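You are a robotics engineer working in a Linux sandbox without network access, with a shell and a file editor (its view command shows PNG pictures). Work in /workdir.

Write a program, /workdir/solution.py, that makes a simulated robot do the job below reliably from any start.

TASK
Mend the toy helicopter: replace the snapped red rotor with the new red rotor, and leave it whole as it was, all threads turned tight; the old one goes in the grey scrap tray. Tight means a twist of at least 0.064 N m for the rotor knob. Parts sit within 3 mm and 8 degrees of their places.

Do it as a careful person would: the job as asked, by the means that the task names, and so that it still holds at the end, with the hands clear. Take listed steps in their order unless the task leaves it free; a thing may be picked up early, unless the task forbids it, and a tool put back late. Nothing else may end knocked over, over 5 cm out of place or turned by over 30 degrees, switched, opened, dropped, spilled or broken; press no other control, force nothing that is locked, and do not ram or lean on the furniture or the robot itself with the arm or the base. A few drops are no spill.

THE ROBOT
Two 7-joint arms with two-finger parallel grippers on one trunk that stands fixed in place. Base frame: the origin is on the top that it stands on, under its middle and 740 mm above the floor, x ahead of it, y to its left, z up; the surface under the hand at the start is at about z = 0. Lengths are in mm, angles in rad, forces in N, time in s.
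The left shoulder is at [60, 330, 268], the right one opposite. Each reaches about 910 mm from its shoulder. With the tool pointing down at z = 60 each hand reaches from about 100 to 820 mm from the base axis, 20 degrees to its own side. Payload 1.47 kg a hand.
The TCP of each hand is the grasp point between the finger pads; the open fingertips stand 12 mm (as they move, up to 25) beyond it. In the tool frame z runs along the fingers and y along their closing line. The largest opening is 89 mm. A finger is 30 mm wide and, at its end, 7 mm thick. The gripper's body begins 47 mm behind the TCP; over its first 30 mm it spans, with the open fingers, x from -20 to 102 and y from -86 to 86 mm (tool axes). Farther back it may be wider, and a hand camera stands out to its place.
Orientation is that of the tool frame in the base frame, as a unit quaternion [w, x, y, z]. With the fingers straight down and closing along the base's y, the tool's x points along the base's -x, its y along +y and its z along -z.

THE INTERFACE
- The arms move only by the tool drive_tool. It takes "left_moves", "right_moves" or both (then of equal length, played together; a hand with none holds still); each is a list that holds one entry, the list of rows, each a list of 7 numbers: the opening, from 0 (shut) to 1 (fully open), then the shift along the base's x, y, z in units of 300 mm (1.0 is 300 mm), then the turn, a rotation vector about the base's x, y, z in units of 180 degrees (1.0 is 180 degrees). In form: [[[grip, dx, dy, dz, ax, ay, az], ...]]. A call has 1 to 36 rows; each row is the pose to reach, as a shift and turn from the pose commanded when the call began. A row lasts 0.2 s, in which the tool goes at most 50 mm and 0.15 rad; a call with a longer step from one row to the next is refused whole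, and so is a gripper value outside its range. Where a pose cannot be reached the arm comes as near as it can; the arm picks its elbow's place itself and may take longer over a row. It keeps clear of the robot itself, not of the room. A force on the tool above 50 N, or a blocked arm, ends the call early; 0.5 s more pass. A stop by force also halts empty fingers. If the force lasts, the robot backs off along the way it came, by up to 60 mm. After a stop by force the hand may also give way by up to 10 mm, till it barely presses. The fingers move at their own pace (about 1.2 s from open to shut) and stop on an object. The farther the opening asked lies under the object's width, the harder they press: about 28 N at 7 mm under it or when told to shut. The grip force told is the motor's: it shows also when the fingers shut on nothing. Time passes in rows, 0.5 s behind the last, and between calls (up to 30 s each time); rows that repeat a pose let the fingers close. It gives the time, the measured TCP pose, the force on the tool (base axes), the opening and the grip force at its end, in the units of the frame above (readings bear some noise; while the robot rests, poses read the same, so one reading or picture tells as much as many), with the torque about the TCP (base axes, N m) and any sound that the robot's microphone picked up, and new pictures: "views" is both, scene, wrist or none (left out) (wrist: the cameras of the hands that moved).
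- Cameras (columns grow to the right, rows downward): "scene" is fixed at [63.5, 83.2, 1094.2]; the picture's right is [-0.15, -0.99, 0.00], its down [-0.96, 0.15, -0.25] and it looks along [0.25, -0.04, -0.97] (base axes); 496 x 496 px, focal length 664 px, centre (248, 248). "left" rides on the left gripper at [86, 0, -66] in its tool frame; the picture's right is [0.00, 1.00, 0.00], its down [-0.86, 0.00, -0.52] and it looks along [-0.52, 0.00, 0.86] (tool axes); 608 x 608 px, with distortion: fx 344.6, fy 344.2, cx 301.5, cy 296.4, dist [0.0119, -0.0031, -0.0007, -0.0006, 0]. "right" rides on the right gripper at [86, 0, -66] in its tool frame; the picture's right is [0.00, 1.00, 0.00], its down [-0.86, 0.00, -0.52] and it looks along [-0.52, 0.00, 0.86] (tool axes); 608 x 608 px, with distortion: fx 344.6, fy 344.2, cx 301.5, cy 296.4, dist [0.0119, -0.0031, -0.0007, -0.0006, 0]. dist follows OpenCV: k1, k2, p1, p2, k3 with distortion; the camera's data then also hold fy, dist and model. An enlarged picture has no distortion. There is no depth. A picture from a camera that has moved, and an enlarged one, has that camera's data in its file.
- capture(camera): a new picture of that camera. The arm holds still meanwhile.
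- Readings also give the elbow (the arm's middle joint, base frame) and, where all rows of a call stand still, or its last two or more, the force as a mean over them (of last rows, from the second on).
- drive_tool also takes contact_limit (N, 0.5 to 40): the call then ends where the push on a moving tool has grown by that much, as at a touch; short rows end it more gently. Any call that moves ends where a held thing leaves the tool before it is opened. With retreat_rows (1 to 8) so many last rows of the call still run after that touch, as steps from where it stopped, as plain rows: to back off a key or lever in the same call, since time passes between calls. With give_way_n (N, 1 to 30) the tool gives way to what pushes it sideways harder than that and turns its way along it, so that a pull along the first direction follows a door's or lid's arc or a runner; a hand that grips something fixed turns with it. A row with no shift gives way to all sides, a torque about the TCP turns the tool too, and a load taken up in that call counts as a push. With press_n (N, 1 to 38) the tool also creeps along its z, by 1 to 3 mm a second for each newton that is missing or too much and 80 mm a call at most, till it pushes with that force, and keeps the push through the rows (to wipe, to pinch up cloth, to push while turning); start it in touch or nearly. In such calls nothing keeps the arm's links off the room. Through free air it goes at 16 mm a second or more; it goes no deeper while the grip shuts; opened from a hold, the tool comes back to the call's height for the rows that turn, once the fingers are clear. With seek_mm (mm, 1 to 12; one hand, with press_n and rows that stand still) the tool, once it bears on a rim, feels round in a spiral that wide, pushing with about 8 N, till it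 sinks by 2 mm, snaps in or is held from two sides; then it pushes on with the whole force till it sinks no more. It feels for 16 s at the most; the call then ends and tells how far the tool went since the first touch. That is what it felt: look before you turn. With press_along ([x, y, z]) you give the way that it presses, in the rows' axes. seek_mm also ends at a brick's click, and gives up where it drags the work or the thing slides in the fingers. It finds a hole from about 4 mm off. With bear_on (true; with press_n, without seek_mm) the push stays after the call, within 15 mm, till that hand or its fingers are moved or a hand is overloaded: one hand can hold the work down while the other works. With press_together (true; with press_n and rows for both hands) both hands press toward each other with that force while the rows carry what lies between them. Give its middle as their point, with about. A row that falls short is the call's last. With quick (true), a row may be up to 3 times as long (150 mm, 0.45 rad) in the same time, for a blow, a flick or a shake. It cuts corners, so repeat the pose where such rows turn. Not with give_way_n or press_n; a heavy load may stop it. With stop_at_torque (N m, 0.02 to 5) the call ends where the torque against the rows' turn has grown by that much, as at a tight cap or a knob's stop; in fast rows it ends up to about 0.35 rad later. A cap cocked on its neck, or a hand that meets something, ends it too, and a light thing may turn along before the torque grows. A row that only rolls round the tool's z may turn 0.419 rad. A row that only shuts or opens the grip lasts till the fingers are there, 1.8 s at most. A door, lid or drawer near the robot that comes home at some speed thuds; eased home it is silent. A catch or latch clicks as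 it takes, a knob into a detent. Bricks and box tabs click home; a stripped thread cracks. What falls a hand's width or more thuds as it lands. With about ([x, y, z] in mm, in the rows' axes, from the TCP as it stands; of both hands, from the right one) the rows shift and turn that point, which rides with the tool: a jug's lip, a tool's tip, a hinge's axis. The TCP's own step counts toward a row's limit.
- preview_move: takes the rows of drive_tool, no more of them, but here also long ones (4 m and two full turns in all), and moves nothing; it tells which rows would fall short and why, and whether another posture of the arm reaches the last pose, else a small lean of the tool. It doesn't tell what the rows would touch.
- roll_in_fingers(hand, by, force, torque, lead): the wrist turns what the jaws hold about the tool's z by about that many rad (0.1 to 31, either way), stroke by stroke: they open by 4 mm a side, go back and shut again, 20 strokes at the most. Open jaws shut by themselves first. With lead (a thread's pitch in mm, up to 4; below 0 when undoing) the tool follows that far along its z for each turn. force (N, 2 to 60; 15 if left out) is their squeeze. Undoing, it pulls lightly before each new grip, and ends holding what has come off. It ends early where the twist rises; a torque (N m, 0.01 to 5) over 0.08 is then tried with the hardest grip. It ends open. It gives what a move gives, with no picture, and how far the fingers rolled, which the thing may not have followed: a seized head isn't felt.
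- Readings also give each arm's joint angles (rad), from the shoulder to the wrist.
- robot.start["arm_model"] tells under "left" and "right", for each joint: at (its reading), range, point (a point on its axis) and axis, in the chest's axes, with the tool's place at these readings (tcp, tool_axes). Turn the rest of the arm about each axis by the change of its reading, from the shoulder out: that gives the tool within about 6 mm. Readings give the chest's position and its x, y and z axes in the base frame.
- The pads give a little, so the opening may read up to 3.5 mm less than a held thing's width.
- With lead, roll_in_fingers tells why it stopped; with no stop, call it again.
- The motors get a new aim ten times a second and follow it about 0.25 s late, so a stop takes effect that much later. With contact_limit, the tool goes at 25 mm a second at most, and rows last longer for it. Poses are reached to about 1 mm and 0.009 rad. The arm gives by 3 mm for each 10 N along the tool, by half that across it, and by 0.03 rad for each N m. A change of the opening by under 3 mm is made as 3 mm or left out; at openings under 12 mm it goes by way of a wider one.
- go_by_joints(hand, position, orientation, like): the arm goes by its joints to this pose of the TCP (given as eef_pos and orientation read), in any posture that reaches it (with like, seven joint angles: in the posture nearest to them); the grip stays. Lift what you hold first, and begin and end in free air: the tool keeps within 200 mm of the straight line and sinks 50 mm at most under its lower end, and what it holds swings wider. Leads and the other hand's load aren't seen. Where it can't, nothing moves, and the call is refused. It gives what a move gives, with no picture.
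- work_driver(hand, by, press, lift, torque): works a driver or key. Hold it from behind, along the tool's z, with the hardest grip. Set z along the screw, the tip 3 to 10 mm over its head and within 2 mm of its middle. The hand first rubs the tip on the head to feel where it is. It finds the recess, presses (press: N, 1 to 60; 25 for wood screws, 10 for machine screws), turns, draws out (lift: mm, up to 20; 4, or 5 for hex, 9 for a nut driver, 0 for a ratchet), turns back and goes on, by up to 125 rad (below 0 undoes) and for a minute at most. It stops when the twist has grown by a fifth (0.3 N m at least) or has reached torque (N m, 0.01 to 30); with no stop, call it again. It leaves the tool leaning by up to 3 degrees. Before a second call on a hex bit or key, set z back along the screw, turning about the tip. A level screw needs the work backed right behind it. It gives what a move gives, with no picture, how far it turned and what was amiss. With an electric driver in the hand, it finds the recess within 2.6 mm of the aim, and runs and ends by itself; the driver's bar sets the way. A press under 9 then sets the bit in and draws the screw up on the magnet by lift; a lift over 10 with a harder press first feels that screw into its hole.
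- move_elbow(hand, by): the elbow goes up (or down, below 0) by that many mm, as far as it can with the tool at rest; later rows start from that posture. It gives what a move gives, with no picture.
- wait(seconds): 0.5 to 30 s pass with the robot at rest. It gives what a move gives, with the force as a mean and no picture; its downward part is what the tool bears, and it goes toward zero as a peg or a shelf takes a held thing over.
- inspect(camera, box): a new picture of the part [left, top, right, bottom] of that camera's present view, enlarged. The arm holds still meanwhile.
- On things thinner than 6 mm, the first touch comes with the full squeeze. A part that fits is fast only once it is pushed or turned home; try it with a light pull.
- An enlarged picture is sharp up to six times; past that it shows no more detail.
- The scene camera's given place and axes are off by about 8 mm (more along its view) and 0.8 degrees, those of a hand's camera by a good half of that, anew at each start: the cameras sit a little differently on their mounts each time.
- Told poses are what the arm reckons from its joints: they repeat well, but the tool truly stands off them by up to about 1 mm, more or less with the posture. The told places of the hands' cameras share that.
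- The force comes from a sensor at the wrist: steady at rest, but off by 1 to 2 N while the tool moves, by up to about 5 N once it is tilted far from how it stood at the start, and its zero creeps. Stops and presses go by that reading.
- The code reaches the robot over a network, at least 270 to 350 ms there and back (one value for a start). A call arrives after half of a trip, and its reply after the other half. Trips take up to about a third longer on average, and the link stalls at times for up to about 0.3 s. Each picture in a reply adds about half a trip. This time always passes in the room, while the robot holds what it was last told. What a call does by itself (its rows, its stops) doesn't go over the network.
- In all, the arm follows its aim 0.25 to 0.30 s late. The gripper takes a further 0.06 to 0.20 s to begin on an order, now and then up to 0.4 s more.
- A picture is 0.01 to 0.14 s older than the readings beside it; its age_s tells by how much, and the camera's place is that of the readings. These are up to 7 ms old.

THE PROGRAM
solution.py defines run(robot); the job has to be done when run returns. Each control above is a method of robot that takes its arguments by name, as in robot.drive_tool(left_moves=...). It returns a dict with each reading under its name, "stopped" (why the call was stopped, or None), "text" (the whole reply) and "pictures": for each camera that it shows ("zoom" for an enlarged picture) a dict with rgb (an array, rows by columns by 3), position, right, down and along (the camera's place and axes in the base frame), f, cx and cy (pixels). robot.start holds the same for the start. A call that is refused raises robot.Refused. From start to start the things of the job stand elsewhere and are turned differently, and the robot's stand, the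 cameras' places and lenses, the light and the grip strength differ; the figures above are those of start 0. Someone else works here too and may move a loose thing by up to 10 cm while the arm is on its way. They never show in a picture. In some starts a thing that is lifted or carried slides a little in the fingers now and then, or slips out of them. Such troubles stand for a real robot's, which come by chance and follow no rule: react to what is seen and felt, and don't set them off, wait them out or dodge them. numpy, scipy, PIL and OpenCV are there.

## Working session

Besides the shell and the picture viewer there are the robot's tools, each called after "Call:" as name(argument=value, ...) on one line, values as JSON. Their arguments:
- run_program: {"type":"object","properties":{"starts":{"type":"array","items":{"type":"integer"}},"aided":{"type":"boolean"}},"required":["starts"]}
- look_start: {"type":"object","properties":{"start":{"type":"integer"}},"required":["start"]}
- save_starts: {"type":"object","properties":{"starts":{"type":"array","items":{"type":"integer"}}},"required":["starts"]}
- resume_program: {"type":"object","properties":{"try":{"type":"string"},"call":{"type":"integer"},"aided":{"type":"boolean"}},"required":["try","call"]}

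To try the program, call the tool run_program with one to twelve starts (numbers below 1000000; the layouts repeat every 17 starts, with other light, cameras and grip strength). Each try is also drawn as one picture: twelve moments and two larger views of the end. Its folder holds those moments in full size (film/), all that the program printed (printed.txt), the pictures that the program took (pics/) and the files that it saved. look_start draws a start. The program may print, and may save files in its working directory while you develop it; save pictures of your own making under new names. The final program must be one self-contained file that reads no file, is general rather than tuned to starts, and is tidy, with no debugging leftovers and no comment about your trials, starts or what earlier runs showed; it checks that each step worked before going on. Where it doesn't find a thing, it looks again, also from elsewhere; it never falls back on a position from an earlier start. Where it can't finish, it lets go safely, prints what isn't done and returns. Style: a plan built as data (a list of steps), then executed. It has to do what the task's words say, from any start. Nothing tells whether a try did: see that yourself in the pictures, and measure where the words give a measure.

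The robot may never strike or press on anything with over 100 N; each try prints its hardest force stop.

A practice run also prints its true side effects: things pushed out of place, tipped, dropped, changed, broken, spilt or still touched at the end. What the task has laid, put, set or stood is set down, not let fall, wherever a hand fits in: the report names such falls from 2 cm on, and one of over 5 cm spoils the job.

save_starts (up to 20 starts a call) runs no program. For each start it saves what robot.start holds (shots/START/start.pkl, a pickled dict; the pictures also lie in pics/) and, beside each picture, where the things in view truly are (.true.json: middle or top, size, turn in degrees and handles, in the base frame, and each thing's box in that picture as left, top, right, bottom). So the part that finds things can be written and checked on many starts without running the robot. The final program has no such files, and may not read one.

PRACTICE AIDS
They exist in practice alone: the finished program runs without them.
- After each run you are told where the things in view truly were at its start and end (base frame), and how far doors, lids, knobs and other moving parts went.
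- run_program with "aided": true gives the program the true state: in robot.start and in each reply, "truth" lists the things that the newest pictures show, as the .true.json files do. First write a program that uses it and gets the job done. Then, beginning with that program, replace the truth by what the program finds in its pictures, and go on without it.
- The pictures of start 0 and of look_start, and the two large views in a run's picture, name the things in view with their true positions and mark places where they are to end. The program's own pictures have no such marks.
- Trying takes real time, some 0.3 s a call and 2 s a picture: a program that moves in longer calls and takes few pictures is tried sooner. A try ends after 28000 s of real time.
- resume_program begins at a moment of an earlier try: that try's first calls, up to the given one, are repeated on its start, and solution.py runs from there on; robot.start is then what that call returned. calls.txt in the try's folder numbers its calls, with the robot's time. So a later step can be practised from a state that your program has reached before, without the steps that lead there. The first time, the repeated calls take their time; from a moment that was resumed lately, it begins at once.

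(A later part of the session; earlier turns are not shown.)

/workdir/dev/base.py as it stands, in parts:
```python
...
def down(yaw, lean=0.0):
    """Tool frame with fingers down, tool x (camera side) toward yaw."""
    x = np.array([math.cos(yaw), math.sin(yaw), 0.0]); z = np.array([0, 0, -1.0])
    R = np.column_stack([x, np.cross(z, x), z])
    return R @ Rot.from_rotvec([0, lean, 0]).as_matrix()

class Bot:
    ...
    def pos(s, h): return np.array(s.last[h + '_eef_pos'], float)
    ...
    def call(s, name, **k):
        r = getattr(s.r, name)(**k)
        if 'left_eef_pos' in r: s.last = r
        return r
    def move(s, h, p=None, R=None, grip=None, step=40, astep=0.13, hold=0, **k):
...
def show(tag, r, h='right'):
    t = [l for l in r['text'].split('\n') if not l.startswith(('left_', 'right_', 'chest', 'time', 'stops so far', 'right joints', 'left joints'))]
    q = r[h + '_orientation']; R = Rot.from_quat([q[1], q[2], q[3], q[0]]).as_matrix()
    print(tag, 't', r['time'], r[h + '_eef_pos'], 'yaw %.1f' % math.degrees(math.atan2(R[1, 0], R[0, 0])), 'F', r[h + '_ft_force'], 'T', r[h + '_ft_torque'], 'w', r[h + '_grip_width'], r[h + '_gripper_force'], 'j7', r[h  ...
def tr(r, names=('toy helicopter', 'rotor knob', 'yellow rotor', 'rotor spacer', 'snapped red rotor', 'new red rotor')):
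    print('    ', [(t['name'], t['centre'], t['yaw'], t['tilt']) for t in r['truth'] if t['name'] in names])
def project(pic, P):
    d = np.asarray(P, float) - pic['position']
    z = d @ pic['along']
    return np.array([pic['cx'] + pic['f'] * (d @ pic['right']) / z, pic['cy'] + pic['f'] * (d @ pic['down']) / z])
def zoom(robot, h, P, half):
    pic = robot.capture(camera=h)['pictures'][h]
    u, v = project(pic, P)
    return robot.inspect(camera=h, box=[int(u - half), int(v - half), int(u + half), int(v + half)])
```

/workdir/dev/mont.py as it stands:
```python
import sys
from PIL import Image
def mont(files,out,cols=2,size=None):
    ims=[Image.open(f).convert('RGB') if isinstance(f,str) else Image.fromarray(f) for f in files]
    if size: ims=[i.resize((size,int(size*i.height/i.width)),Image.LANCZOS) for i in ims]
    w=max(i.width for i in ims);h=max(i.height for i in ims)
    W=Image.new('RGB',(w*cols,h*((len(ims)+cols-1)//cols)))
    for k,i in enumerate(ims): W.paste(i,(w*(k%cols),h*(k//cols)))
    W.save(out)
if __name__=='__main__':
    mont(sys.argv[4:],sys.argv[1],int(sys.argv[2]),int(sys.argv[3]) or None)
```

Call:
run_program(starts=[16])

```text
start 16: the program ran to its end; ended at 53 s after 40 calls; force stops 0; side effects: none; picture: runs/007_start16/film.png
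truly, at the start (base frame, mm): toy helicopter middle [340.0, 154.0, 61.0], turned -62.0 degrees; new red rotor middle [384.0, -108.0, 11.0], turned -73.0 degrees; rotor spacer middle [357.0, 121.0, 88.0], turned -62.0 degrees; yellow rotor middle [357.0, 121.0, 103.0], turned 46.0 degrees; rotor knob middle [357.0, 121.0, 119.0], turned -62.0 degrees; snapped red rotor middle [345.0, 131.0, 73.0], turned -42.0 degrees; heli tray left top [338.0, 392.0, 4.0], turned -108.0 degrees; helicopter leaflet middle [620.0, -117.0, 133.0], turned -94.0 degrees; grey scrap tray middle [338.0, 392.0, 10.0], turned -108.0 degrees; teal painting t-shirt middle [563.0, 271.0, 37.0], its own corners (two of the hem, then the upper outer ends) [[483.0, 272.0, 2.0], [557.0, 282.0, 1.0], [612.0, 177.0, 1.0], [509.0, 354.0, 1.0]], the middle of its top edge [647.0, 257.0, 5.0], 19% lying open; cream spares tray middle [384.0, -108.0, 7.0], turned -73.0 degrees
truly, at the end (base frame, mm): toy helicopter middle [340.0, 154.0, 61.0], turned -62.0 degrees; new red rotor middle [384.0, -108.0, 11.0], turned -73.0 degrees; rotor spacer middle [357.0, 121.0, 88.0], turned -62.0 degrees; yellow rotor middle [357.0, 121.0, 103.0], turned 46.0 degrees; rotor knob middle [357.0, 121.0, 119.0], turned -62.0 degrees; snapped red rotor middle [345.0, 131.0, 73.0], turned -42.0 degrees; heli tray left top [338.0, 392.0, 4.0], turned -108.0 degrees; cream spares tray middle [384.0, -108.0, 7.0], turned -73.0 degrees; grey scrap tray middle [338.0, 392.0, 10.0], turned -108.0 degrees; teal painting t-shirt middle [563.0, 271.0, 37.0], its own corners (two of the hem, then the upper outer ends) [[483.0, 272.0, 2.0], [557.0, 282.0, 1.0], [612.0, 177.0, 1.0], [509.0, 354.0, 1.0]], the middle of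 its top edge [647.0, 257.0, 5.0], 19% lying open; helicopter leaflet middle [620.0, -117.0, 133.0], turned -94.0 degrees
0.553, 2.135, 0.002, 1.016, -0.553] 26.5 None
[ 0. 20.  0.] hold 0 err [ 0.4  0.3 -0.1] [-0.08 -0.24  0.  ] [0.483, 0.056, 0.567, 2.068, -0.04, 1.026, -0.499] 27.8 None
[  0. -20.   0.] hold 0 err [-0.4 -0.3  0.6] [-0.   -0.32  0.  ] [0.464, -0.016, 0.553, 2.138, 0.005, 1.014, -0.555] 28.8 None
[ 0. 20.  0.] hold 0 err [ 0.3  0.2 -0.1] [-0.08 -0.24 -0.16] [0.483, 0.058, 0.569, 2.068, -0.04, 1.026, -0.497] 29.9 None
[  0. -20.   0.] hold 0 err [ 0.2 -0.4  0.2] [-0.   -0.32  0.  ] [0.463, -0.012, 0.555, 2.136, 0.003, 1.012, -0.555] 31.2 None
[20.  0.  0.] hold 0 err [ 0.   0.4 -0.3] [-0.08 -0.24  0.  ] [0.449, 0.031, 0.539, 2.094, -0.023, 1.021, -0.571] 32.3 None
[-20.   0.   0.] hold 0 err [ 0.4 -0.1 -0.2] [-0.08 -0.24  0.  ] [0.464, -0.01, 0.555, 2.136, 0.0, 1.012, -0.552] 33.4 None
[ 0.  0. -4.] hold 0 err [0.8 0.3 0.5] [-0.08 -0.24  0.  ] [0.464, -0.003, 0.555, 2.14, -0.002, 1.005, -0.552] 34.7 None
[ 0.  0. -4.] hold 0 err [-0.6  0.3  0.2] [-0.08 -0.24  0.  ] [0.466, 0.0, 0.557, 2.149, -0.005, 0.993, -0.546] 36.0 None
[ 0.  0. -4.] hold 0 err [-0.2  0.2 -0.1] [-0.08 -0.24  0.  ] [0.466, 0.007, 0.557, 2.154, -0.009, 0.981, -0.543] 37.3 None
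[ 0.  0. -4.] hold 0 err [-0.2  0.5 -0.2] [-0.08 -0.24  0.  ] [0.466, 0.014, 0.557, 2.161, -0.014, 0.969, -0.539] 38.6 None
[ 0.  0. -4.] hold 0 err [-0.3  0.2  0.4] [-0.08 -0.24  0.  ] [0.466, 0.017, 0.557, 2.166, -0.016, 0.96, -0.538] 39.9 None
[ 0.  0. -4.] hold 0 err [-0.1  0.4  0.1] [-0.08 -0.24  0.  ] [0.468, 0.024, 0.557, 2.173, -0.021, 0.948, -0.534] 41.2 None
[0. 0. 4.] hold 0 err [-0.2  0.3  0. ] [-0.08 -0.24  0.  ] [0.468, 0.019, 0.557, 2.168, -0.017, 0.958, -0.538] 42.5 None
[0. 0. 4.] hold 0 err [-0.3  0.4  0. ] [-0.08 -0.24  0.  ] [0.466, 0.012, 0.557, 2.161, -0.012, 0.969, -0.541] 43.8 None
[0. 0. 4.] hold 0 err [0.6 0.  0.1] [-0.08 -0.24  0.  ] [0.466, 0.007, 0.555, 2.154, -0.009, 0.981, -0.545] 45.0 None
[0. 0. 4.] hold 0 err [ 0.  -0.1  0. ] [-0.08 -0.24  0.  ] [0.466, 0.0, 0.555, 2.149, -0.005, 0.991, -0.548] 46.4 None
[  0.   0. -10.] hold 0 err [ 0.4  0.2 -0.3] [-0.08 -0.24  0.  ] [0.466, 0.017, 0.557, 2.164, -0.016, 0.963, -0.539] 49.3 None
[ 0.  0. -2.] hold 0 err [0.1 0.1 0.7] [-0.08 -0.24  0.  ] [0.466, 0.017, 0.557, 2.166, -0.016, 0.96, -0.539] 50.6 None
[ 0.  0. -2.] hold 0 err [0.4 0.4 0.5] [-0.08 -0.24  0.  ] [0.468, 0.023, 0.557, 2.168, -0.019, 0.955, -0.536] 51.9 None
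[ 0.  0. -2.] hold 0 err [0.3 0.2 0.3] [-0.08 -0.24  0.  ] [0.468, 0.024, 0.557, 2.171, -0.021, 0.948, -0.536] 53.2 None
```

```bash
cd /workdir; cat $(ls -d runs/* | tail -1)/printed.txt
```

```text
[-222.2   73.7  -34.2] hold 0 err [-0.2  0.2  0.3] [-0.08 -0.24 -0.16] [0.463, -0.07, 0.545, 2.014, 0.033, 1.185, -0.574] 3.4 None
[  0.   0. -60.] hold 0 err [0.1 0.1 0.5] [-0.08 -0.24  0.  ] [0.466, -0.009, 0.553, 2.133, 0.002, 1.018, -0.552] 4.7 None
[0. 0. 0.] hold 0 err [-0.1  0.   0.5] [-0.08 -0.24  0.  ] [0.466, -0.01, 0.553, 2.135, 0.002, 1.016, -0.553] 5.8 None
[0. 0. 0.] hold 0 err [-0.1  0.   0.5] [-0.08 -0.24  0.  ] [0.466, -0.01, 0.553, 2.135, 0.002, 1.016, -0.553] 6.9 None
[0. 0. 0.] hold 0 err [-0.1  0.   0.5] [-0.08 -0.24  0.  ] [0.466, -0.01, 0.553, 2.135, 0.002, 1.016, -0.553] 7.9 None
[0. 0. 0.] hold 10 err [-0.1  0.   0.5] [-0.08 -0.24  0.  ] [0.466, -0.01, 0.553, 2.135, 0.002, 1.016, -0.553] 11.0 None
[0.3 0.  0. ] hold 0 err [-0.4  0.   0.5] [-0.08 -0.24  0.  ] [0.466, -0.01, 0.553, 2.135, 0.002, 1.016, -0.553] 12.1 None
[0.3 0.  0. ] hold 0 err [ 0.3 -0.2  0.2] [-0.08 -0.24  0.  ] [0.466, -0.009, 0.552, 2.133, 0.002, 1.016, -0.553] 13.2 None
[0.3 0.  0. ] hold 0 err [-0.1 -0.2  0.3] [-0.08 -0.24  0.  ] [0.466, -0.009, 0.552, 2.133, 0.002, 1.016, -0.553] 14.2 None
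[0.3 0.  0. ] hold 0 err [-0.4 -0.2  0.3] [-0.08 -0.24  0.  ] [0.466, -0.009, 0.552, 2.133, 0.002, 1.016, -0.553] 15.3 None
[-0.3  0.   0. ] hold 0 err [-0.1 -0.2  0.2] [-0.08 -0.24  0.  ] [0.466, -0.009, 0.552, 2.133, 0.002, 1.016, -0.553] 16.4 None
[-0.3  0.   0. ] hold 0 err [ 0.2 -0.2  0.3] [-0.08 -0.24  0.  ] [0.466, -0.009, 0.552, 2.133, 0.002, 1.016, -0.553] 17.6 None
[-0.3  0.   0. ] hold 0 err [ 0.5 -0.2  0.2] [-0.08 -0.24  0.  ] [0.466, -0.009, 0.552, 2.133, 0.002, 1.016, -0.553] 18.7 None
[-0.3  0.   0. ] hold 0 err [-0.4  0.2  0.5] [-0.08 -0.24  0.  ] [0.468, -0.01, 0.553, 2.135, 0.002, 1.016, -0.553] 19.8 None
[0.  0.5 0. ] hold 0 err [-0.2 -0.4  0.4] [-0.08 -0.24  0.  ] [0.466, -0.01, 0.553, 2.135, 0.002, 1.016, -0.553] 21.0 None
[0.  0.5 0. ] hold 0 err [-0.2  0.2  0.2] [-0.08 -0.24  0.  ] [0.468, -0.007, 0.553, 2.131, 0.0, 1.016, -0.55] 22.1 None
[0.  0.5 0. ] hold 0 err [ 0.  -0.3  0.3] [-0.08 -0.24  0.  ] [0.468, -0.007, 0.553, 2.131, 0.0, 1.016, -0.55] 23.2 None
[ 0.  -0.5  0. ] hold 0 err [0.  0.2 0.3] [-0.08 -0.24  0.  ] [0.468, -0.007, 0.553, 2.131, 0.0, 1.016, -0.55] 24.3 None
[ 0.  -0.5  0. ] hold 0 err [0.  0.7 0.3] [-0.08 -0.24  0.  ] [0.468, -0.007, 0.553, 2.131, 0.0, 1.016, -0.55] 25.4 None
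[ 0.  -0.5  0. ] hold 0 err [ 0.  -0.1  0.3] [-0.08 -0.24  0.  ] [0.466, -0.01, 0.553, 2.135, 0.002, 1.016, -0.553] 26.5 None
[ 0. 20.  0.] hold 0 err [ 0.4  0.3 -0.1] [-0.08 -0.24  0.  ] [0.483, 0.056, 0.567, 2.068, -0.04, 1.026, -0.499] 27.8 None
[  0. -20.   0.] hold 0 err [-0.4 -0.3  0.6] [-0.   -0.32  0.  ] [0.464, -0.016, 0.553, 2.138, 0.005, 1.014, -0.555] 28.8 None
[ 0. 20.  0.] hold 0 err [ 0.3  0.2 -0.1] [-0.08 -0.24 -0.16] [0.483, 0.058, 0.569, 2.068, -0.04, 1.026, -0.497] 29.9 None
[  0. -20.   0.] hold 0 err [ 0.2 -0.4  0.2] [-0.   -0.32  0.  ] [0.463, -0.012, 0.555, 2.136, 0.003, 1.012, -0.555] 31.2 None
[20.  0.  0.] hold 0 err [ 0.   0.4 -0.3] [-0.08 -0.24  0.  ] [0.449, 0.031, 0.539, 2.094, -0.023, 1.021, -0.571] 32.3 None
[-20.   0.   0.] hold 0 err [ 0.4 -0.1 -0.2] [-0.08 -0.24  0.  ] [0.464, -0.01, 0.555, 2.136, 0.0, 1.012, -0.552] 33.4 None
[ 0.  0. -4.] hold 0 err [0.8 0.3 0.5] [-0.08 -0.24  0.  ] [0.464, -0.003, 0.555, 2.14, -0.002, 1.005, -0.552] 34.7 None
[ 0.  0. -4.] hold 0 err [-0.6  0.3  0.2] [-0.08 -0.24  0.  ] [0.466, 0.0, 0.557, 2.149, -0.005, 0.993, -0.546] 36.0 None
[ 0.  0. -4.] hold 0 err [-0.2  0.2 -0.1] [-0.08 -0.24  0.  ] [0.466, 0.007, 0.557, 2.154, -0.009, 0.981, -0.543] 37.3 None
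[ 0.  0. -4.] hold 0 err [-0.2  0.5 -0.2] [-0.08 -0.24  0.  ] [0.466, 0.014, 0.557, 2.161, -0.014, 0.969, -0.539] 38.6 None
[ 0.  0. -4.] hold 0 err [-0.3  0.2  0.4] [-0.08 -0.24  0.  ] [0.466, 0.017, 0.557, 2.166, -0.016, 0.96, -0.538] 39.9 None
[ 0.  0. -4.] hold 0 err [-0.1  0.4  0.1] [-0.08 -0.24  0.  ] [0.468, 0.024, 0.557, 2.173, -0.021, 0.948, -0.534] 41.2 None
[0. 0. 4.] hold 0 err [-0.2  0.3  0. ] [-0.08 -0.24  0.  ] [0.468, 0.019, 0.557, 2.168, -0.017, 0.958, -0.538] 42.5 None
[0. 0. 4.] hold 0 err [-0.3  0.4  0. ] [-0.08 -0.24  0.  ] [0.466, 0.012, 0.557, 2.161, -0.012, 0.969, -0.541] 43.8 None
[0. 0. 4.] hold 0 err [0.6 0.  0.1] [-0.08 -0.24  0.  ] [0.466, 0.007, 0.555, 2.154, -0.009, 0.981, -0.545] 45.0 None
[0. 0. 4.] hold 0 err [ 0.  -0.1  0. ] [-0.08 -0.24  0.  ] [0.466, 0.0, 0.555, 2.149, -0.005, 0.991, -0.548] 46.4 None
[  0.   0. -10.] hold 0 err [ 0.4  0.2 -0.3] [-0.08 -0.24  0.  ] [0.466, 0.017, 0.557, 2.164, -0.016, 0.963, -0.539] 49.3 None
[ 0.  0. -2.] hold 0 err [0.1 0.1 0.7] [-0.08 -0.24  0.  ] [0.466, 0.017, 0.557, 2.166, -0.016, 0.96, -0.539] 50.6 None
[ 0.  0. -2.] hold 0 err [0.4 0.4 0.5] [-0.08 -0.24  0.  ] [0.468, 0.023, 0.557, 2.168, -0.019, 0.955, -0.536] 51.9 None
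[ 0.  0. -2.] hold 0 err [0.3 0.2 0.3] [-0.08 -0.24  0.  ] [0.468, 0.024, 0.557, 2.171, -0.021, 0.948, -0.536] 53.2 None
```

```bash
cd /workdir/dev && cat > e6.py <<'E'
def run(robot):
    b = Bot(robot)
    Y = down(math.pi / 2)
    K = np.array([357, 121, 119.])
    b.move('right', K + [0, 0, 120], Y, grip=0.5)
    b.move('right', K + [0, 0, 30], Y)
    ref = None; cum = np.zeros(3)
    for d in ([0, 0, 0], [.3, 0, 0], [.3, 0, 0], [.3, 0, 0], [.3, 0, 0], [.3, 0, 0], [-.3, 0, 0], [-.3, 0, 0], [-.3, 0, 0], [-.3, 0, 0], [-.3, 0, 0], [0, 0, 5], [0, 0, -5], [0,.4,0], [0,.4,0], [0,.4,0]):
        cum += d
        r = b.call('drive_tool', right_moves=[[[0.5, *[v / 300 for v in d], 0, 0, 0]]])
        pic = robot.inspect(camera='right', box=[200, 240, 400, 440])['pictures']['zoom']
        g = pic['rgb'].astype(np.float32).mean(2)
        uv = project(pic, K)
        if ref is None:
            u, v = uv.astype(int); ref = g[v - 110:v + 90, u - 110:u + 110]; uv0 = uv; p0 = b.pos('right'); o = np.array([u - 110, v - 110])
        m = cv2.matchTemplate(g, ref, cv2.TM_CCOEFF_NORMED); y, x = np.unravel_index(m.argmax(), m.shape)
        sx = x + 0.5 * (m[y, x - 1] - m[y, x + 1]) / (m[y, x - 1] - 2 * m[y, x] + m[y, x + 1]); sy = y + 0.5 * (m[y - 1, x] - m[y + 1, x]) / (m[y - 1, x] - 2 * m[y, x] + m[y + 1, x])
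        print('cmd', np.round(cum, 1), 'told', np.round(b.pos('right') - p0, 1), 'pred px', np.round(uv - uv0, 1), 'seen px', np.round(np.array([sx, sy]) - o, 1), 'px/mm', round(pic['f'] / np.linalg.norm(K - pic['position']), 1))
    yaw0, span = math.radians(10), math.radians(180)
    b.move('right', K + [0.5, 0, 30], down(yaw0))
    z = 136.5
    for k in range(7):
        b.move('right', [357.5, 121, z], down(yaw0), grip=0.45)
        show('shut', b.move('right', grip=0.0))
        r = b.call('drive_tool', right_moves=[[[0, 0, 0, 0, 0, 0, 0]] * 6], press_n=20 if k == 0 else 10); show('press', r)
        n = 16
        r = b.call('drive_tool', right_moves=[[[0, 0, 0, 0, 0, 0, span * i / n / math.pi] for i in range(1, n + 1)]], press_n=20 if k == 0 else 10); show('turn', r)
        z = b.pos('right')[2]
        r = b.call('drive_tool', right_moves=[[[0, 0, 0, 2.5 / 300, 0, 0, 0]]]); show('ease', r)
        show('open', b.move('right', grip=0.45))
        b.move('right', [357.5, 121, z], down(yaw0 + span / 2))
        tr(zoom(robot, 'right', K, 100), ('toy helicopter', 'rotor knob', 'yellow rotor'))
E
cat base.py e6.py > ../solution.py
```

```text
(no output)
```

Call:
run_program(starts=[16], aided=true)

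```text
start 16: the program ran to its end; ended at 166 s after 98 calls; force stops 0; side effects: heli rotor top is still touched; picture: runs/008_start16/film.png
truly, at the start (base frame, mm): toy helicopter middle [340.0, 154.0, 61.0], turned -62.0 degrees; new red rotor middle [384.0, -108.0, 11.0], turned -73.0 degrees; rotor spacer middle [357.0, 121.0, 88.0], turned -62.0 degrees; yellow rotor middle [357.0, 121.0, 103.0], turned 46.0 degrees; rotor knob middle [357.0, 121.0, 119.0], turned -62.0 degrees; snapped red rotor middle [345.0, 131.0, 73.0], turned -42.0 degrees; heli tray left top [338.0, 392.0, 4.0], turned -108.0 degrees; helicopter leaflet middle [620.0, -117.0, 133.0], turned -94.0 degrees; grey scrap tray middle [338.0, 392.0, 10.0], turned -108.0 degrees; teal painting t-shirt middle [563.0, 271.0, 37.0], its own corners (two of the hem, then the upper outer ends) [[483.0, 272.0, 2.0], [557.0, 282.0, 1.0], [612.0, 177.0, 1.0], [509.0, 354.0, 1.0]], the middle of its top edge [647.0, 257.0, 5.0], 19% lying open; cream spares tray middle [384.0, -108.0, 7.0], turned -73.0 degrees
truly, at the end (base frame, mm): toy helicopter middle [366.0, 155.0, 61.0], turned -99.0 degrees; new red rotor middle [384.0, -108.0, 11.0], turned -73.0 degrees; rotor spacer middle [361.0, 118.0, 88.0], turned 33.0 degrees; yellow rotor middle [360.0, 118.0, 103.0], turned -6.0 degrees; rotor knob middle [361.0, 118.0, 122.0], turned 50.0 degrees; snapped red rotor middle [362.0, 134.0, 73.0], turned -98.0 degrees; heli tray left top [338.0, 392.0, 4.0], turned -108.0 degrees; cream spares tray middle [384.0, -108.0, 7.0], turned -73.0 degrees; teal painting t-shirt middle [563.0, 271.0, 37.0], its own corners (two of the hem, then the upper outer ends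) [[483.0, 272.0, 2.0], [557.0, 282.0, 1.0], [612.0, 177.0, 1.0], [509.0, 354.0, 1.0]], the middle of its top edge [647.0, 257.0, 5.0], 19% lying open; grey scrap tray middle [338.0, 392.0, 10.0], turned -108.0 degrees; helicopter leaflet middle [620.0, -117.0, 133.0], turned -94.0 degrees
9 None []
open t 104.2 [357.8, 121.6, 133.4] yaw -170.2 F [0.1, -0.3, 0.4] T [0.04, 0.02, 0.0] w 39.6 0.1 j7 -2.058 None []
     [('toy helicopter', [365.0, 158.0, 61.0], -101.0, 0), ('yellow rotor', [357.0, 121.0, 103.0], -49.0, 0), ('rotor knob', [357.0, 122.0, 120.0], -123.0, 0)]
shut t 114.0 [357.5, 121.2, 134.0] yaw 10.2 F [-0.5, -0.4, 0.3] T [0.03, -0.05, 0.0] w 27.6 28.1 j7 0.892 None []
press t 116.2 [358.5, 122.8, 133.9] yaw 10.2 F [-1.5, -2.8, 9.5] T [-0.06, -0.01, 0.01] w 27.6 27.8 j7 0.894 None []
turn t 120.3 [358.8, 123.5, 134.3] yaw -170.0 F [-0.4, -1.6, 9.8] T [0.09, -0.02, -0.01] w 27.6 27.8 j7 -2.061 None []
ease t 121.3 [358.7, 123.4, 134.3] yaw -169.9 F [0.5, 0.3, 6.0] T [0.13, -0.03, -0.01] w 27.6 27.7 j7 -2.061 None []
open t 123.0 [358.7, 123.3, 134.2] yaw -169.9 F [-0.4, -0.5, 0.3] T [0.07, -0.06, 0.0] w 39.6 0.0 j7 -2.061 None []
     [('toy helicopter', [367.0, 158.0, 61.0], -103.0, 0), ('yellow rotor', [359.0, 121.0, 103.0], -161.0, 0), ('rotor knob', [359.0, 121.0, 121.0], 54.0, 0)]
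shut t 132.9 [357.2, 121.0, 132.9] yaw 10.3 F [-0.3, 0.0, 0.4] T [0.05, -0.04, 0.0] w 27.6 28.0 j7 0.895 None []
press t 135.0 [357.6, 121.5, 132.9] yaw 10.4 F [-2.6, -2.7, 10.0] T [-0.05, 0.01, -0.01] w 27.6 28.1 j7 0.895 None []
turn t 139.1 [358.1, 123.7, 133.3] yaw -169.7 F [1.0, 1.3, 9.3] T [0.09, 0.12, -0.02] w 27.6 27.6 j7 -2.058 None []
ease t 140.3 [357.6, 122.6, 133.3] yaw -169.7 F [0.8, 1.5, 6.0] T [0.1, 0.03, -0.03] w 27.6 28.1 j7 -2.058 None []
open t 142.2 [357.4, 122.5, 133.3] yaw -169.7 F [-0.1, -0.3, 0.6] T [0.04, -0.02, 0.0] w 40.4 0.0 j7 -2.058 None []
     [('toy helicopter', [361.0, 159.0, 61.0], -99.0, 0), ('yellow rotor', [355.0, 122.0, 103.0], 134.0, 0), ('rotor knob', [355.0, 122.0, 121.0], -127.0, 0)]
shut t 151.9 [358.3, 120.2, 133.5] yaw 10.0 F [0.0, -0.6, 0.5] T [0.1, 0.02, 0.0] w 27.6 28.2 j7 0.897 None []
press t 154.0 [359.2, 121.8, 133.4] yaw 10.0 F [-1.2, -3.0, 9.6] T [-0.04, 0.09, 0.01] w 27.6 28.1 j7 0.897 None []
turn t 158.2 [358.9, 122.2, 133.7] yaw -170.0 F [-1.9, -3.2, 10.7] T [-0.01, -0.02, -0.03] w 27.6 28.1 j7 -2.051 None []
ease t 159.3 [358.7, 121.8, 133.8] yaw -170.0 F [0.6, 0.6, 4.3] T [0.08, -0.07, 0.0] w 27.6 27.8 j7 -2.053 None []
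open t 161.2 [358.4, 121.6, 133.7] yaw -170.0 F [-0.4, -0.6, 0.3] T [0.09, -0.06, -0.01] w 40.4 0.1 j7 -2.053 None []
     [('toy helicopter', [366.0, 155.0, 61.0], -99.0, 0), ('yellow rotor', [360.0, 118.0, 103.0], -6.0, 0), ('rotor knob', [361.0, 118.0, 122.0], 50.0, 0)]
```

```bash
cd /workdir; head -42 $(ls -d runs/* | tail -1)/printed.txt
```

```text
cmd [0. 0. 0.] told [0. 0. 0.] pred px [0. 0.] seen px [0. 0.] px/mm 8.1
cmd [0.3 0.  0. ] told [0. 0. 0.] pred px [ 0. -0.] seen px [0.1 0. ] px/mm 8.1
cmd [0.6 0.  0. ] told [0.1 0.  0. ] pred px [0.  0.6] seen px [ 0.1 -0. ] px/mm 8.1
cmd [0.9 0.  0. ] told [ 1.4 -0.3  0. ] pred px [-6.5  3.5] seen px [-8.7 -0.3] px/mm 8.1
cmd [1.2 0.  0. ] told [ 1.2 -0.2  0. ] pred px [-6.6  3.5] seen px [-8.3 -0.2] px/mm 8.1
cmd [1.5 0.  0. ] told [ 1.3 -0.2  0. ] pred px [-6.6  3.5] seen px [-8.3 -0.2] px/mm 8.1
cmd [1.2 0.  0. ] told [ 1.2 -0.2  0. ] pred px [-6.6  3.5] seen px [-8.2 -0.2] px/mm 8.1
cmd [0.9 0.  0. ] told [ 1.2 -0.2  0. ] pred px [-6.7  3.5] seen px [-8.3 -0.3] px/mm 8.1
cmd [0.6 0.  0. ] told [ 1.3 -0.2  0. ] pred px [-6.6  3.5] seen px [-8.3 -0.3] px/mm 8.1
cmd [0.3 0.  0. ] told [-0.1  0.  -0.4] pred px [1.  2.6] seen px [0.6 0.3] px/mm 8.1
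cmd [-0.  0.  0.] told [ 0.   0.  -0.4] pred px [0.3 2.6] seen px [0.  0.3] px/mm 8.1
cmd [-0.  0.  5.] told [ 0.1 -0.1  5.2] pred px [  1.3 -26.3] seen px [ -1.8 -24.8] px/mm 7.9
cmd [-0.  0.  0.] told [ 0.1 -0.1 -0.6] pred px [-1.4  4. ] seen px [-0.4  2.2] px/mm 8.1
cmd [-0.   0.4  0. ] told [ 0.2  0.  -0.2] pred px [-1.5  3.5] seen px [-0.6  1.7] px/mm 8.1
cmd [-0.   0.8  0. ] told [ 0.1  1.2 -0.1] pred px [-0.6 11.6] seen px [-1.4  8.8] px/mm 8.1
cmd [-0.   1.2  0. ] told [0.1 1.1 0. ] pred px [-0.6 11.6] seen px [-1.3  8.7] px/mm 8.1
shut t 37.7 [357.3, 120.6, 136.9] yaw 10.1 F [-0.2, 0.3, 0.5] T [-0.03, -0.03, 0.01] w 27.6 27.8 j7 0.881 None []
press t 39.8 [358.5, 123.0, 136.7] yaw 10.1 F [-4.0, -5.2, 20.8] T [-0.2, 0.05, -0.01] w 27.6 27.8 j7 0.883 None []
turn t 43.9 [359.2, 122.8, 137.1] yaw -169.9 F [-1.8, -2.8, 19.2] T [-0.07, 0.03, -0.01] w 27.6 28.1 j7 -2.1 None []
ease t 45.0 [359.2, 122.8, 137.1] yaw -169.8 F [-0.9, -1.2, 15.4] T [-0.03, -0.03, -0.01] w 27.6 27.7 j7 -2.101 None []
open t 47.0 [359.5, 122.9, 137.0] yaw -169.9 F [-0.2, 0.0, 0.2] T [0.0, -0.04, 0.0] w 40.4 0.1 j7 -2.101 None []
     [('toy helicopter', [343.0, 154.0, 61.0], -64.0, 0), ('yellow rotor', [359.0, 120.0, 104.0], -42.0, 6), ('rotor knob', [359.0, 120.0, 119.0], 115.0, 0)]
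shut t 56.9 [356.8, 119.7, 134.4] yaw 10.0 F [0.0, -0.4, 0.1] T [-0.02, 0.01, 0.01] w 28.1 28.4 j7 0.88 None []
press t 59.0 [357.4, 121.3, 134.1] yaw 10.0 F [-1.7, -1.7, 10.7] T [-0.16, 0.07, 0.0] w 28.1 28.1 j7 0.88 None []
turn t 63.2 [358.7, 122.6, 134.8] yaw -170.2 F [2.0, 1.1, 9.8] T [0.03, -0.02, -0.01] w 28.1 27.6 j7 -2.075 None []
ease t 64.3 [358.2, 122.2, 134.8] yaw -170.2 F [1.6, 1.4, 6.9] T [0.05, -0.06, 0.01] w 28.1 28.1 j7 -2.075 None []
open t 66.2 [358.1, 122.2, 134.6] yaw -170.2 F [-0.2, -0.1, 0.2] T [0.01, -0.03, 0.01] w 39.6 0.0 j7 -2.075 None []
     [('toy helicopter', [364.0, 158.0, 61.0], -101.0, 0), ('yellow rotor', [357.0, 121.0, 103.0], 172.0, 0), ('rotor knob', [357.0, 121.0, 119.0], -121.0, 0)]
shut t 75.7 [356.6, 120.3, 133.0] yaw 10.1 F [-0.1, -0.1, 0.6] T [-0.04, 0.02, 0.0] w 27.6 27.9 j7 0.885 None []
press t 77.8 [357.9, 121.2, 133.1] yaw 10.0 F [-1.3, -2.2, 9.9] T [-0.15, 0.05, 0.02] w 27.6 28.3 j7 0.887 None []
turn t 81.9 [359.8, 123.0, 133.6] yaw -170.2 F [1.5, -0.4, 10.7] T [0.01, 0.05, -0.01] w 27.6 27.4 j7 -2.065 None []
ease t 83.0 [358.6, 121.6, 133.4] yaw -170.1 F [0.9, 1.5, 5.7] T [0.02, 0.02, -0.01] w 27.6 28.2 j7 -2.068 None []
open t 84.9 [358.6, 121.5, 133.3] yaw -170.2 F [0.0, 0.2, 0.4] T [-0.03, -0.01, 0.0] w 39.6 0.0 j7 -2.068 None []
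     [('toy helicopter', [365.0, 158.0, 61.0], -101.0, 0), ('yellow rotor', [357.0, 121.0, 103.0], 17.0, 0), ('rotor knob', [358.0, 122.0, 120.0], 57.0, 0)]
shut t 95.1 [357.3, 121.2, 132.9] yaw 9.9 F [-0.2, -1.5, 5.5] T [0.02, 0.04, 0.01] w 27.6 26.8 j7 0.894 None []
press t 97.2 [357.4, 121.4, 132.9] yaw 9.9 F [-0.9, -1.5, 9.8] T [-0.06, 0.09, 0.0] w 27.6 26.9 j7 0.894 None []
turn t 101.3 [358.3, 121.8, 133.5] yaw -170.1 F [0.0, -2.2, 12.0] T [-0.08, -0.06, -0.01] w 27.6 26.6 j7 -2.059 None []
ease t 102.5 [358.2, 121.8, 133.5] yaw -170.1 F [1.4, 0.5, 6.1] T [-0.03, -0.11, -0.01] w 27.6 26.6 j7 -2.059 None []
open t 104.2 [357.8, 121.6, 133.4] yaw -170.2 F [0.1, -0.3, 0.4] T [0.04, 0.02, 0.0] w 39.6 0.1 j7 -2.058 None []
     [('toy helicopter', [365.0, 158.0, 61.0], -101.0, 0), ('yellow rotor', [357.0, 121.0, 103.0], -49.0, 0), ('rotor knob', [357.0, 122.0, 120.0], -123.0, 0)]
shut t 114.0 [357.5, 121.2, 134.0] yaw 10.2 F [-0.5, -0.4, 0.3] T [0.03, -0.05, 0.0] w 27.6 28.1 j7 0.892 None []
press t 116.2 [358.5, 122.8, 133.9] yaw 10.2 F [-1.5, -2.8, 9.5] T [-0.06, -0.01, 0.01] w 27.6 27.8 j7 0.894 None []
```

```bash
cd /workdir/dev && cat > e7.py <<'E'
def run(robot):
    b = Bot(robot)
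    Y = down(math.pi / 2)
    K = np.array([357, 121, 119.])
    b.move('right', K + [0, 0, 120], Y, grip=0.45)
    b.move('right', [357.5, 121, 139], Y)
    def rows(tag, L, **k):
        r = b.call('drive_tool', right_moves=[[[g, 0, 0, z / 300, 0, 0, a / math.pi] for g, z, a in L]], **k); show(tag, r)
    rows('shut', [(0, 0, 0)])
    for i in range(4): rows('down2', [(0, -2, 0)] * 3)
    rows('rest', [(0, 0, 0)] * 10)
    for i in range(5): rows('up2', [(0, 2, 0)] * 3)
    rows('down2', [(0, -2, 0)] * 3)
    rows('open', [(0.45, 0, 0)])
    rows('shut', [(0, 0, 0)])
    rows('press', [(0, 0, 0)] * 6, press_n=15)
    rows('rest', [(0, 0, 0)] * 3)
    for i in range(5): rows('up2', [(0, 2, 0)] * 3)
    rows('open', [(0.45, 0, 0)])
    rows('up10', [(0.45, 10, 0)])
    b.move('right', [357.5, 121, 139], Y)
    rows('shut', [(0, 0, 0)])
    rows('press', [(0, 0, 0)] * 6, press_n=6)
    rows('open', [(0.45, 0, 0)])
    rows('rest', [(0.45, 0, 0)] * 3)
    rows('up10', [(0.45, 10, 0)])
    rows('down10', [(0.45, -10, 0)])
    zoom(robot, 'right', K, 100)
    b.move('right', [357.5, 121, 200], Y)
    b.move('right', [330, 60, 190], down(math.radians(226)))
    r = b.move('right', [357 - 40 * .69, 121 - 40 * .72, 150], down(math.radians(226), -0.6)); show('side', r)
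    zoom(robot, 'right', [357, 121, 100], 100)
E
cat base.py e7.py > ../solution.py
```

```text
(no output)
```

Call:
run_program(starts=[16], aided=true)

```text
start 16: the program ran to its end; ended at 62 s after 39 calls; force stops 0; side effects: none; picture: runs/009_start16/film.png
truly, at the start (base frame, mm): toy helicopter middle [340.0, 154.0, 61.0], turned -62.0 degrees; new red rotor middle [384.0, -108.0, 11.0], turned -73.0 degrees; rotor spacer middle [357.0, 121.0, 88.0], turned -62.0 degrees; yellow rotor middle [357.0, 121.0, 103.0], turned 46.0 degrees; rotor knob middle [357.0, 121.0, 119.0], turned -62.0 degrees; snapped red rotor middle [345.0, 131.0, 73.0], turned -42.0 degrees; heli tray left top [338.0, 392.0, 4.0], turned -108.0 degrees; helicopter leaflet middle [620.0, -117.0, 133.0], turned -94.0 degrees; grey scrap tray middle [338.0, 392.0, 10.0], turned -108.0 degrees; teal painting t-shirt middle [563.0, 271.0, 37.0], its own corners (two of the hem, then the upper outer ends) [[483.0, 272.0, 2.0], [557.0, 282.0, 1.0], [612.0, 177.0, 1.0], [509.0, 354.0, 1.0]], the middle of its top edge [647.0, 257.0, 5.0], 19% lying open; cream spares tray middle [384.0, -108.0, 7.0], turned -73.0 degrees
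truly, at the end (base frame, mm): toy helicopter middle [339.0, 154.0, 61.0], turned -61.0 degrees; rotor spacer middle [358.0, 122.0, 88.0], turned -61.0 degrees; yellow rotor middle [358.0, 122.0, 103.0], turned 47.0 degrees; rotor knob middle [357.0, 122.0, 119.0], turned -61.0 degrees; snapped red rotor middle [346.0, 132.0, 73.0], turned -41.0 degrees; heli tray left top [338.0, 392.0, 4.0], turned -108.0 degrees; cream spares tray middle [384.0, -108.0, 7.0], turned -73.0 degrees; grey scrap tray middle [338.0, 392.0, 10.0], turned -108.0 degrees; teal painting t-shirt middle [563.0, 271.0, 37.0], its own corners (two of the hem, then the upper outer ends) [[483.0, 272.0, 2.0], [557.0, 282.0, 1.0], [612.0, 177.0, 1.0], [509.0, 354.0, 1.0]], the middle of its top edge [647.0, 257.0, 5.0], 19% lying open; helicopter leaflet middle [620.0, -117.0, 133.0], turned -94.0 degrees
e []
up2 t 20.2 [358.3, 122.2, 139.1] yaw 89.8 F [0.6, 0.5, 2.9] T [0.1, -0.03, 0.0] w 27.6 28.2 j7 -0.468 None []
up2 t 21.7 [357.4, 121.1, 139.2] yaw 89.8 F [0.7, -0.3, 0.2] T [0.12, -0.03, -0.02] w 27.6 27.8 j7 -0.468 None []
up2 t 23.2 [357.2, 121.2, 140.8] yaw 90.0 F [0.1, -0.1, -1.4] T [0.01, 0.0, 0.0] w 27.6 27.8 j7 -0.469 None []
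down2 t 24.7 [357.2, 121.2, 139.4] yaw 90.0 F [-0.2, 0.1, 0.4] T [0.0, -0.04, 0.0] w 27.6 28.0 j7 -0.469 None []
open t 26.2 [357.3, 121.2, 139.5] yaw 90.0 F [-0.2, 0.1, 0.4] T [-0.02, -0.03, 0.0] w 39.6 0.0 j7 -0.469 None []
shut t 27.9 [357.2, 121.2, 139.4] yaw 90.0 F [-0.3, 0.0, 0.5] T [-0.02, -0.03, 0.0] w 27.6 27.7 j7 -0.468 None []
press t 30.1 [358.3, 123.1, 139.1] yaw 89.8 F [-2.3, -3.5, 15.6] T [-0.11, 0.06, -0.01] w 27.6 28.3 j7 -0.466 None []
rest t 31.6 [358.4, 123.2, 139.1] yaw 89.8 F [-2.1, -3.1, 15.3] T [-0.11, 0.06, -0.01] w 27.6 28.1 j7 -0.466 None []
up2 t 33.0 [358.4, 123.3, 139.1] yaw 89.8 F [-1.6, -2.2, 12.3] T [-0.08, 0.02, -0.01] w 27.6 27.5 j7 -0.466 None []
up2 t 34.6 [358.4, 123.3, 139.1] yaw 89.8 F [-0.6, -0.5, 8.7] T [-0.03, -0.01, -0.01] w 27.6 28.1 j7 -0.466 None []
up2 t 36.1 [358.4, 123.2, 139.2] yaw 89.8 F [0.5, 1.2, 5.2] T [0.02, -0.04, -0.01] w 27.6 27.8 j7 -0.466 None []
up2 t 37.6 [357.8, 122.0, 139.3] yaw 90.0 F [0.4, 1.2, 2.8] T [0.06, -0.07, 0.0] w 27.6 27.6 j7 -0.468 None []
up2 t 39.1 [357.8, 120.7, 139.2] yaw 89.9 F [0.3, -0.5, 1.1] T [0.03, -0.02, 0.0] w 27.6 27.7 j7 -0.469 None []
open t 40.6 [357.7, 120.8, 139.2] yaw 89.9 F [0.1, 0.2, 0.4] T [-0.02, 0.01, 0.01] w 39.6 0.0 j7 -0.468 None []
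up10 t 41.7 [357.6, 121.2, 150.2] yaw 89.9 F [0.0, -0.1, 0.0] T [0.01, 0.0, 0.0] w 39.6 0.1 j7 -0.473 None []
shut t 44.4 [357.0, 120.3, 138.7] yaw 89.9 F [0.0, 0.1, 0.5] T [-0.02, -0.03, 0.0] w 27.6 27.7 j7 -0.468 None []
press t 46.5 [357.6, 121.1, 138.5] yaw 90.0 F [-1.0, -1.7, 5.5] T [-0.08, 0.03, 0.01] w 27.6 27.7 j7 -0.468 None []
open t 48.2 [357.4, 121.0, 138.4] yaw 89.9 F [-0.1, 0.1, 0.2] T [-0.01, -0.02, 0.0] w 39.6 0.1 j7 -0.468 None []
rest t 49.7 [357.4, 121.0, 138.4] yaw 89.9 F [-0.3, 0.1, 0.4] T [-0.02, -0.05, 0.0] w 39.6 0.0 j7 -0.468 None []
up10 t 50.8 [357.2, 120.5, 145.0] yaw 89.9 F [-0.2, 0.0, 0.2] T [-0.01, -0.03, 0.0] w 39.6 0.0 j7 -0.471 None []
down10 t 51.9 [356.5, 120.5, 136.1] yaw 89.9 F [-0.4, 0.0, -0.1] T [0.0, -0.05, 0.0] w 39.6 0.0 j7 -0.464 None []
side t 61.0 [329.8, 93.0, 150.6] yaw -134.1 F [0.7, -1.0, -0.2] T [0.15, 0.07, 0.1] w 39.6 0.1 j7 -2.089 None []
```

```bash
cd /workdir; D=$(ls -d runs/* | tail -1); head -12 $D/printed.txt;  python3 dev/mont.py pics/m.png 2 0 $(ls $D/pics/*_zoom.png)
```

```text
shut t 6.7 [356.7, 120.7, 139.3] yaw 90.0 F [0.0, 0.0, 0.2] T [0.03, 0.0, 0.0] w 27.6 27.8 j7 -0.469 None []
down2 t 8.2 [357.6, 121.1, 139.4] yaw 90.0 F [-1.1, -1.3, 4.1] T [0.01, 0.03, 0.01] w 27.6 27.8 j7 -0.469 None []
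down2 t 9.8 [357.9, 121.6, 139.4] yaw 90.0 F [-1.7, -2.3, 7.3] T [-0.03, 0.06, 0.01] w 27.6 27.8 j7 -0.469 None []
down2 t 11.2 [357.7, 121.5, 139.1] yaw 90.0 F [-2.0, -2.0, 8.6] T [-0.02, 0.1, 0.0] w 27.6 28.0 j7 -0.469 None []
down2 t 12.8 [357.9, 121.8, 139.1] yaw 89.9 F [-1.9, -4.0, 13.1] T [-0.04, 0.08, 0.0] w 27.6 28.0 j7 -0.468 None []
rest t 15.7 [358.1, 122.0, 139.1] yaw 89.9 F [-1.5, -3.4, 12.8] T [-0.02, 0.09, 0.0] w 27.6 27.7 j7 -0.468 None []
up2 t 17.1 [358.4, 122.3, 139.1] yaw 89.9 F [-1.3, -2.7, 9.9] T [0.01, 0.03, 0.0] w 27.6 27.6 j7 -0.468 None []
up2 t 18.6 [358.4, 122.2, 139.1] yaw 89.8 F [0.3, 1.0, 5.5] T [0.06, 0.0, -0.01] w 27.6 27.8 j7 -0.468 None []
up2 t 20.2 [358.3, 122.2, 139.1] yaw 89.8 F [0.6, 0.5, 2.9] T [0.1, -0.03, 0.0] w 27.6 28.2 j7 -0.468 None []
up2 t 21.7 [357.4, 121.1, 139.2] yaw 89.8 F [0.7, -0.3, 0.2] T [0.12, -0.03, -0.02] w 27.6 27.8 j7 -0.468 None []
up2 t 23.2 [357.2, 121.2, 140.8] yaw 90.0 F [0.1, -0.1, -1.4] T [0.01, 0.0, 0.0] w 27.6 27.8 j7 -0.469 None []
down2 t 24.7 [357.2, 121.2, 139.4] yaw 90.0 F [-0.2, 0.1, 0.4] T [0.0, -0.04, 0.0] w 27.6 28.0 j7 -0.469 None []
```

View /workdir/pics/m.png

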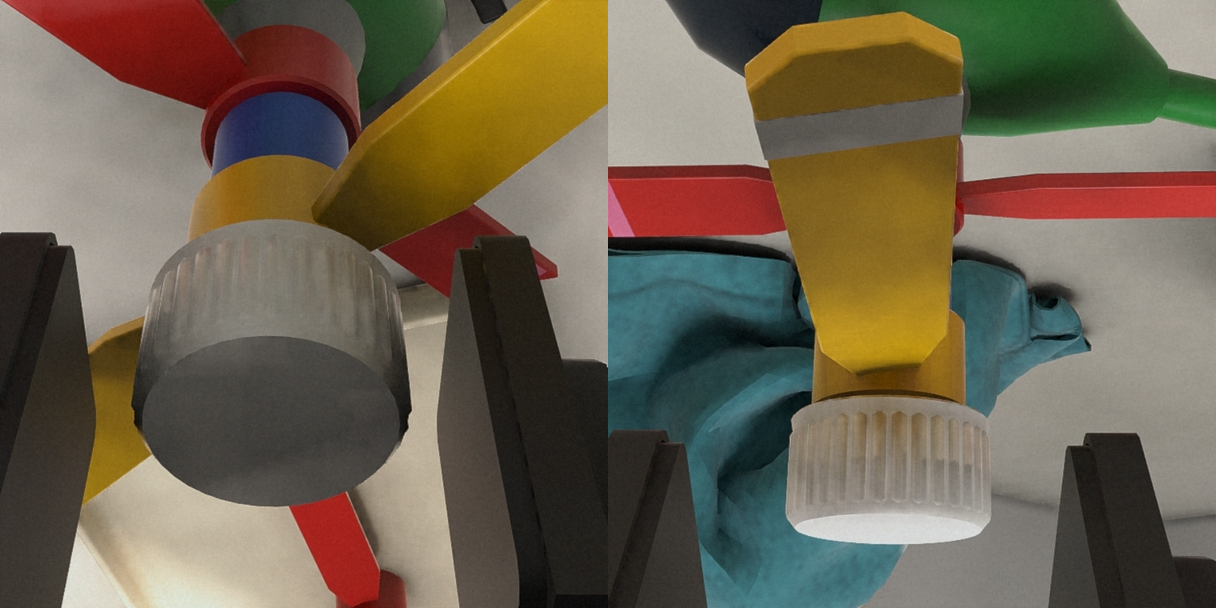

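```bash
cd /workdir; cat > dev/cams.py <<'E'
import pickle,numpy as np,sys
from scipy.spatial.transform import Rotation as Rot
sys.path.insert(0,'dev'); from mont import mont
np.set_printoptions(suppress=True,precision=3,linewidth=200)
ims=[]
for i in range(17):
    d=pickle.load(open(f'shots/{i}/start.pkl','rb'))
    for h in ('right','left'):
        p=d['pictures'][h];q=d[h+'_orientation'];R=Rot.from_quat([*q[1:],q[0]]).as_matrix()
        if h=='right' or i<3: print(i,h,np.round(R.T@(p['position']-d[h+'_eef_pos']),1),R.T@p['along'],R.T@p['right'],p['f'],p.get('fy'),p['cx'],p['cy'],p.get('dist'),p.get('model'),p['rgb'].shape[0],d[h+'_grip_width'])
    ims.append(d['pictures']['right']['rgb'])
mont(ims[1:13],'pics/m.png',4,400)
E
python3 dev/cams.py
```

```text
0 right [ 85.3   0.2 -65.7] [-0.516  0.     0.856] [-0.001  1.    -0.001] 344.6 344.2 301.5 296.4 [ 0.012 -0.003 -0.001 -0.001  0.   ] radial 608 88.8
0 left [ 86.5   0.2 -66.7] [-0.517  0.002  0.856] [-0.     1.    -0.002] 344.6 344.2 301.5 296.4 [ 0.012 -0.003 -0.001 -0.001  0.   ] radial 608 88.8
1 right [ 86.7  -0.6 -65.6] [-0.515  0.001  0.857] [-0.001  1.    -0.001] 344.6 344.2 301.5 296.4 [ 0.012 -0.003 -0.001 -0.001  0.   ] radial 608 88.8
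1 left [ 86.2  -0.1 -67.1] [-0.515  0.001  0.857] [ 0.     1.    -0.001] 344.6 344.2 301.5 296.4 [ 0.012 -0.003 -0.001 -0.001  0.   ] radial 608 88.8
2 right [ 85.5  -0.1 -65.7] [-0.517 -0.     0.856] [-0.001  1.    -0.001] 344.6 344.2 301.5 296.4 [ 0.012 -0.003 -0.001 -0.001  0.   ] radial 608 88.8
2 left [ 86.8   0.2 -66.9] [-0.518 -0.     0.855] [-0.001  1.    -0.   ] 344.6 344.2 301.5 296.4 [ 0.012 -0.003 -0.001 -0.001  0.   ] radial 608 88.8
3 right [ 85.4  -0.1 -65.6] [-0.517  0.001  0.856] [ 0.001  1.    -0.001] 344.6 344.2 301.5 296.4 [ 0.012 -0.003 -0.001 -0.001  0.   ] radial 608 88.8
4 right [ 86.9  -0.4 -65.4] [-0.518 -0.     0.855] [0.001 1.    0.   ] 344.6 344.2 301.5 296.4 [ 0.012 -0.003 -0.001 -0.001  0.   ] radial 608 88.7
5 right [ 86.5   0.6 -65.5] [-0.517 -0.001  0.856] [-0.001  1.     0.   ] 344.6 344.2 301.5 296.4 [ 0.012 -0.003 -0.001 -0.001  0.   ] radial 608 88.9
6 right [ 86.9   0.9 -65.6] [-0.518 -0.     0.856] [0. 1. 0.] 344.6 344.2 301.5 296.4 [ 0.012 -0.003 -0.001 -0.001  0.   ] radial 608 88.8
7 right [ 85.8  -0.5 -65.7] [-0.517  0.     0.856] [-0.001  1.    -0.001] 344.6 344.2 301.5 296.4 [ 0.012 -0.003 -0.001 -0.001  0.   ] radial 608 88.8
8 right [ 87.   -0.7 -65.5] [-0.518  0.001  0.855] [ 0.001  1.    -0.001] 344.6 344.2 301.5 296.4 [ 0.012 -0.003 -0.001 -0.001  0.   ] radial 608 88.9
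9 right [ 85.5   0.4 -65.7] [-0.516 -0.001  0.857] [-0.002  1.    -0.   ] 344.6 344.2 301.5 296.4 [ 0.012 -0.003 -0.001 -0.001  0.   ] radial 608 88.8
10 right [ 87.1  -0.7 -65.7] [-0.517  0.     0.856] [-0.001  1.    -0.001] 344.6 344.2 301.5 296.4 [ 0.012 -0.003 -0.001 -0.001  0.   ] radial 608 88.8
11 right [ 86.9   0.5 -65.7] [-0.517  0.     0.856] [-0.001  1.    -0.001] 344.6 344.2 301.5 296.4 [ 0.012 -0.003 -0.001 -0.001  0.   ] radial 608 88.8
12 right [ 85.7   0.2 -65.2] [-0.517 -0.     0.856] [-0.  1.  0.] 344.6 344.2 301.5 296.4 [ 0.012 -0.003 -0.001 -0.001  0.   ] radial 608 88.8
13 right [ 86.   -0.9 -65.9] [-0.518  0.     0.856] [-0.002  1.    -0.001] 344.6 344.2 301.5 296.4 [ 0.012 -0.003 -0.001 -0.001  0.   ] radial 608 88.9
14 right [ 87.2   0.4 -65.5] [-0.516 -0.001  0.856] [-0.001  1.     0.   ] 344.6 344.2 301.5 296.4 [ 0.012 -0.003 -0.001 -0.001  0.   ] radial 608 88.9
15 right [ 85.9  -0.3 -65.6] [-0.517 -0.     0.856] [0.001 1.    0.001] 344.6 344.2 301.5 296.4 [ 0.012 -0.003 -0.001 -0.001  0.   ] radial 608 88.8
16 right [ 86.6  -0.7 -66. ] [-0.516  0.     0.856] [0.001 1.    0.   ] 344.6 344.2 301.5 296.4 [ 0.012 -0.003 -0.001 -0.001  0.   ] radial 608 88.8
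```

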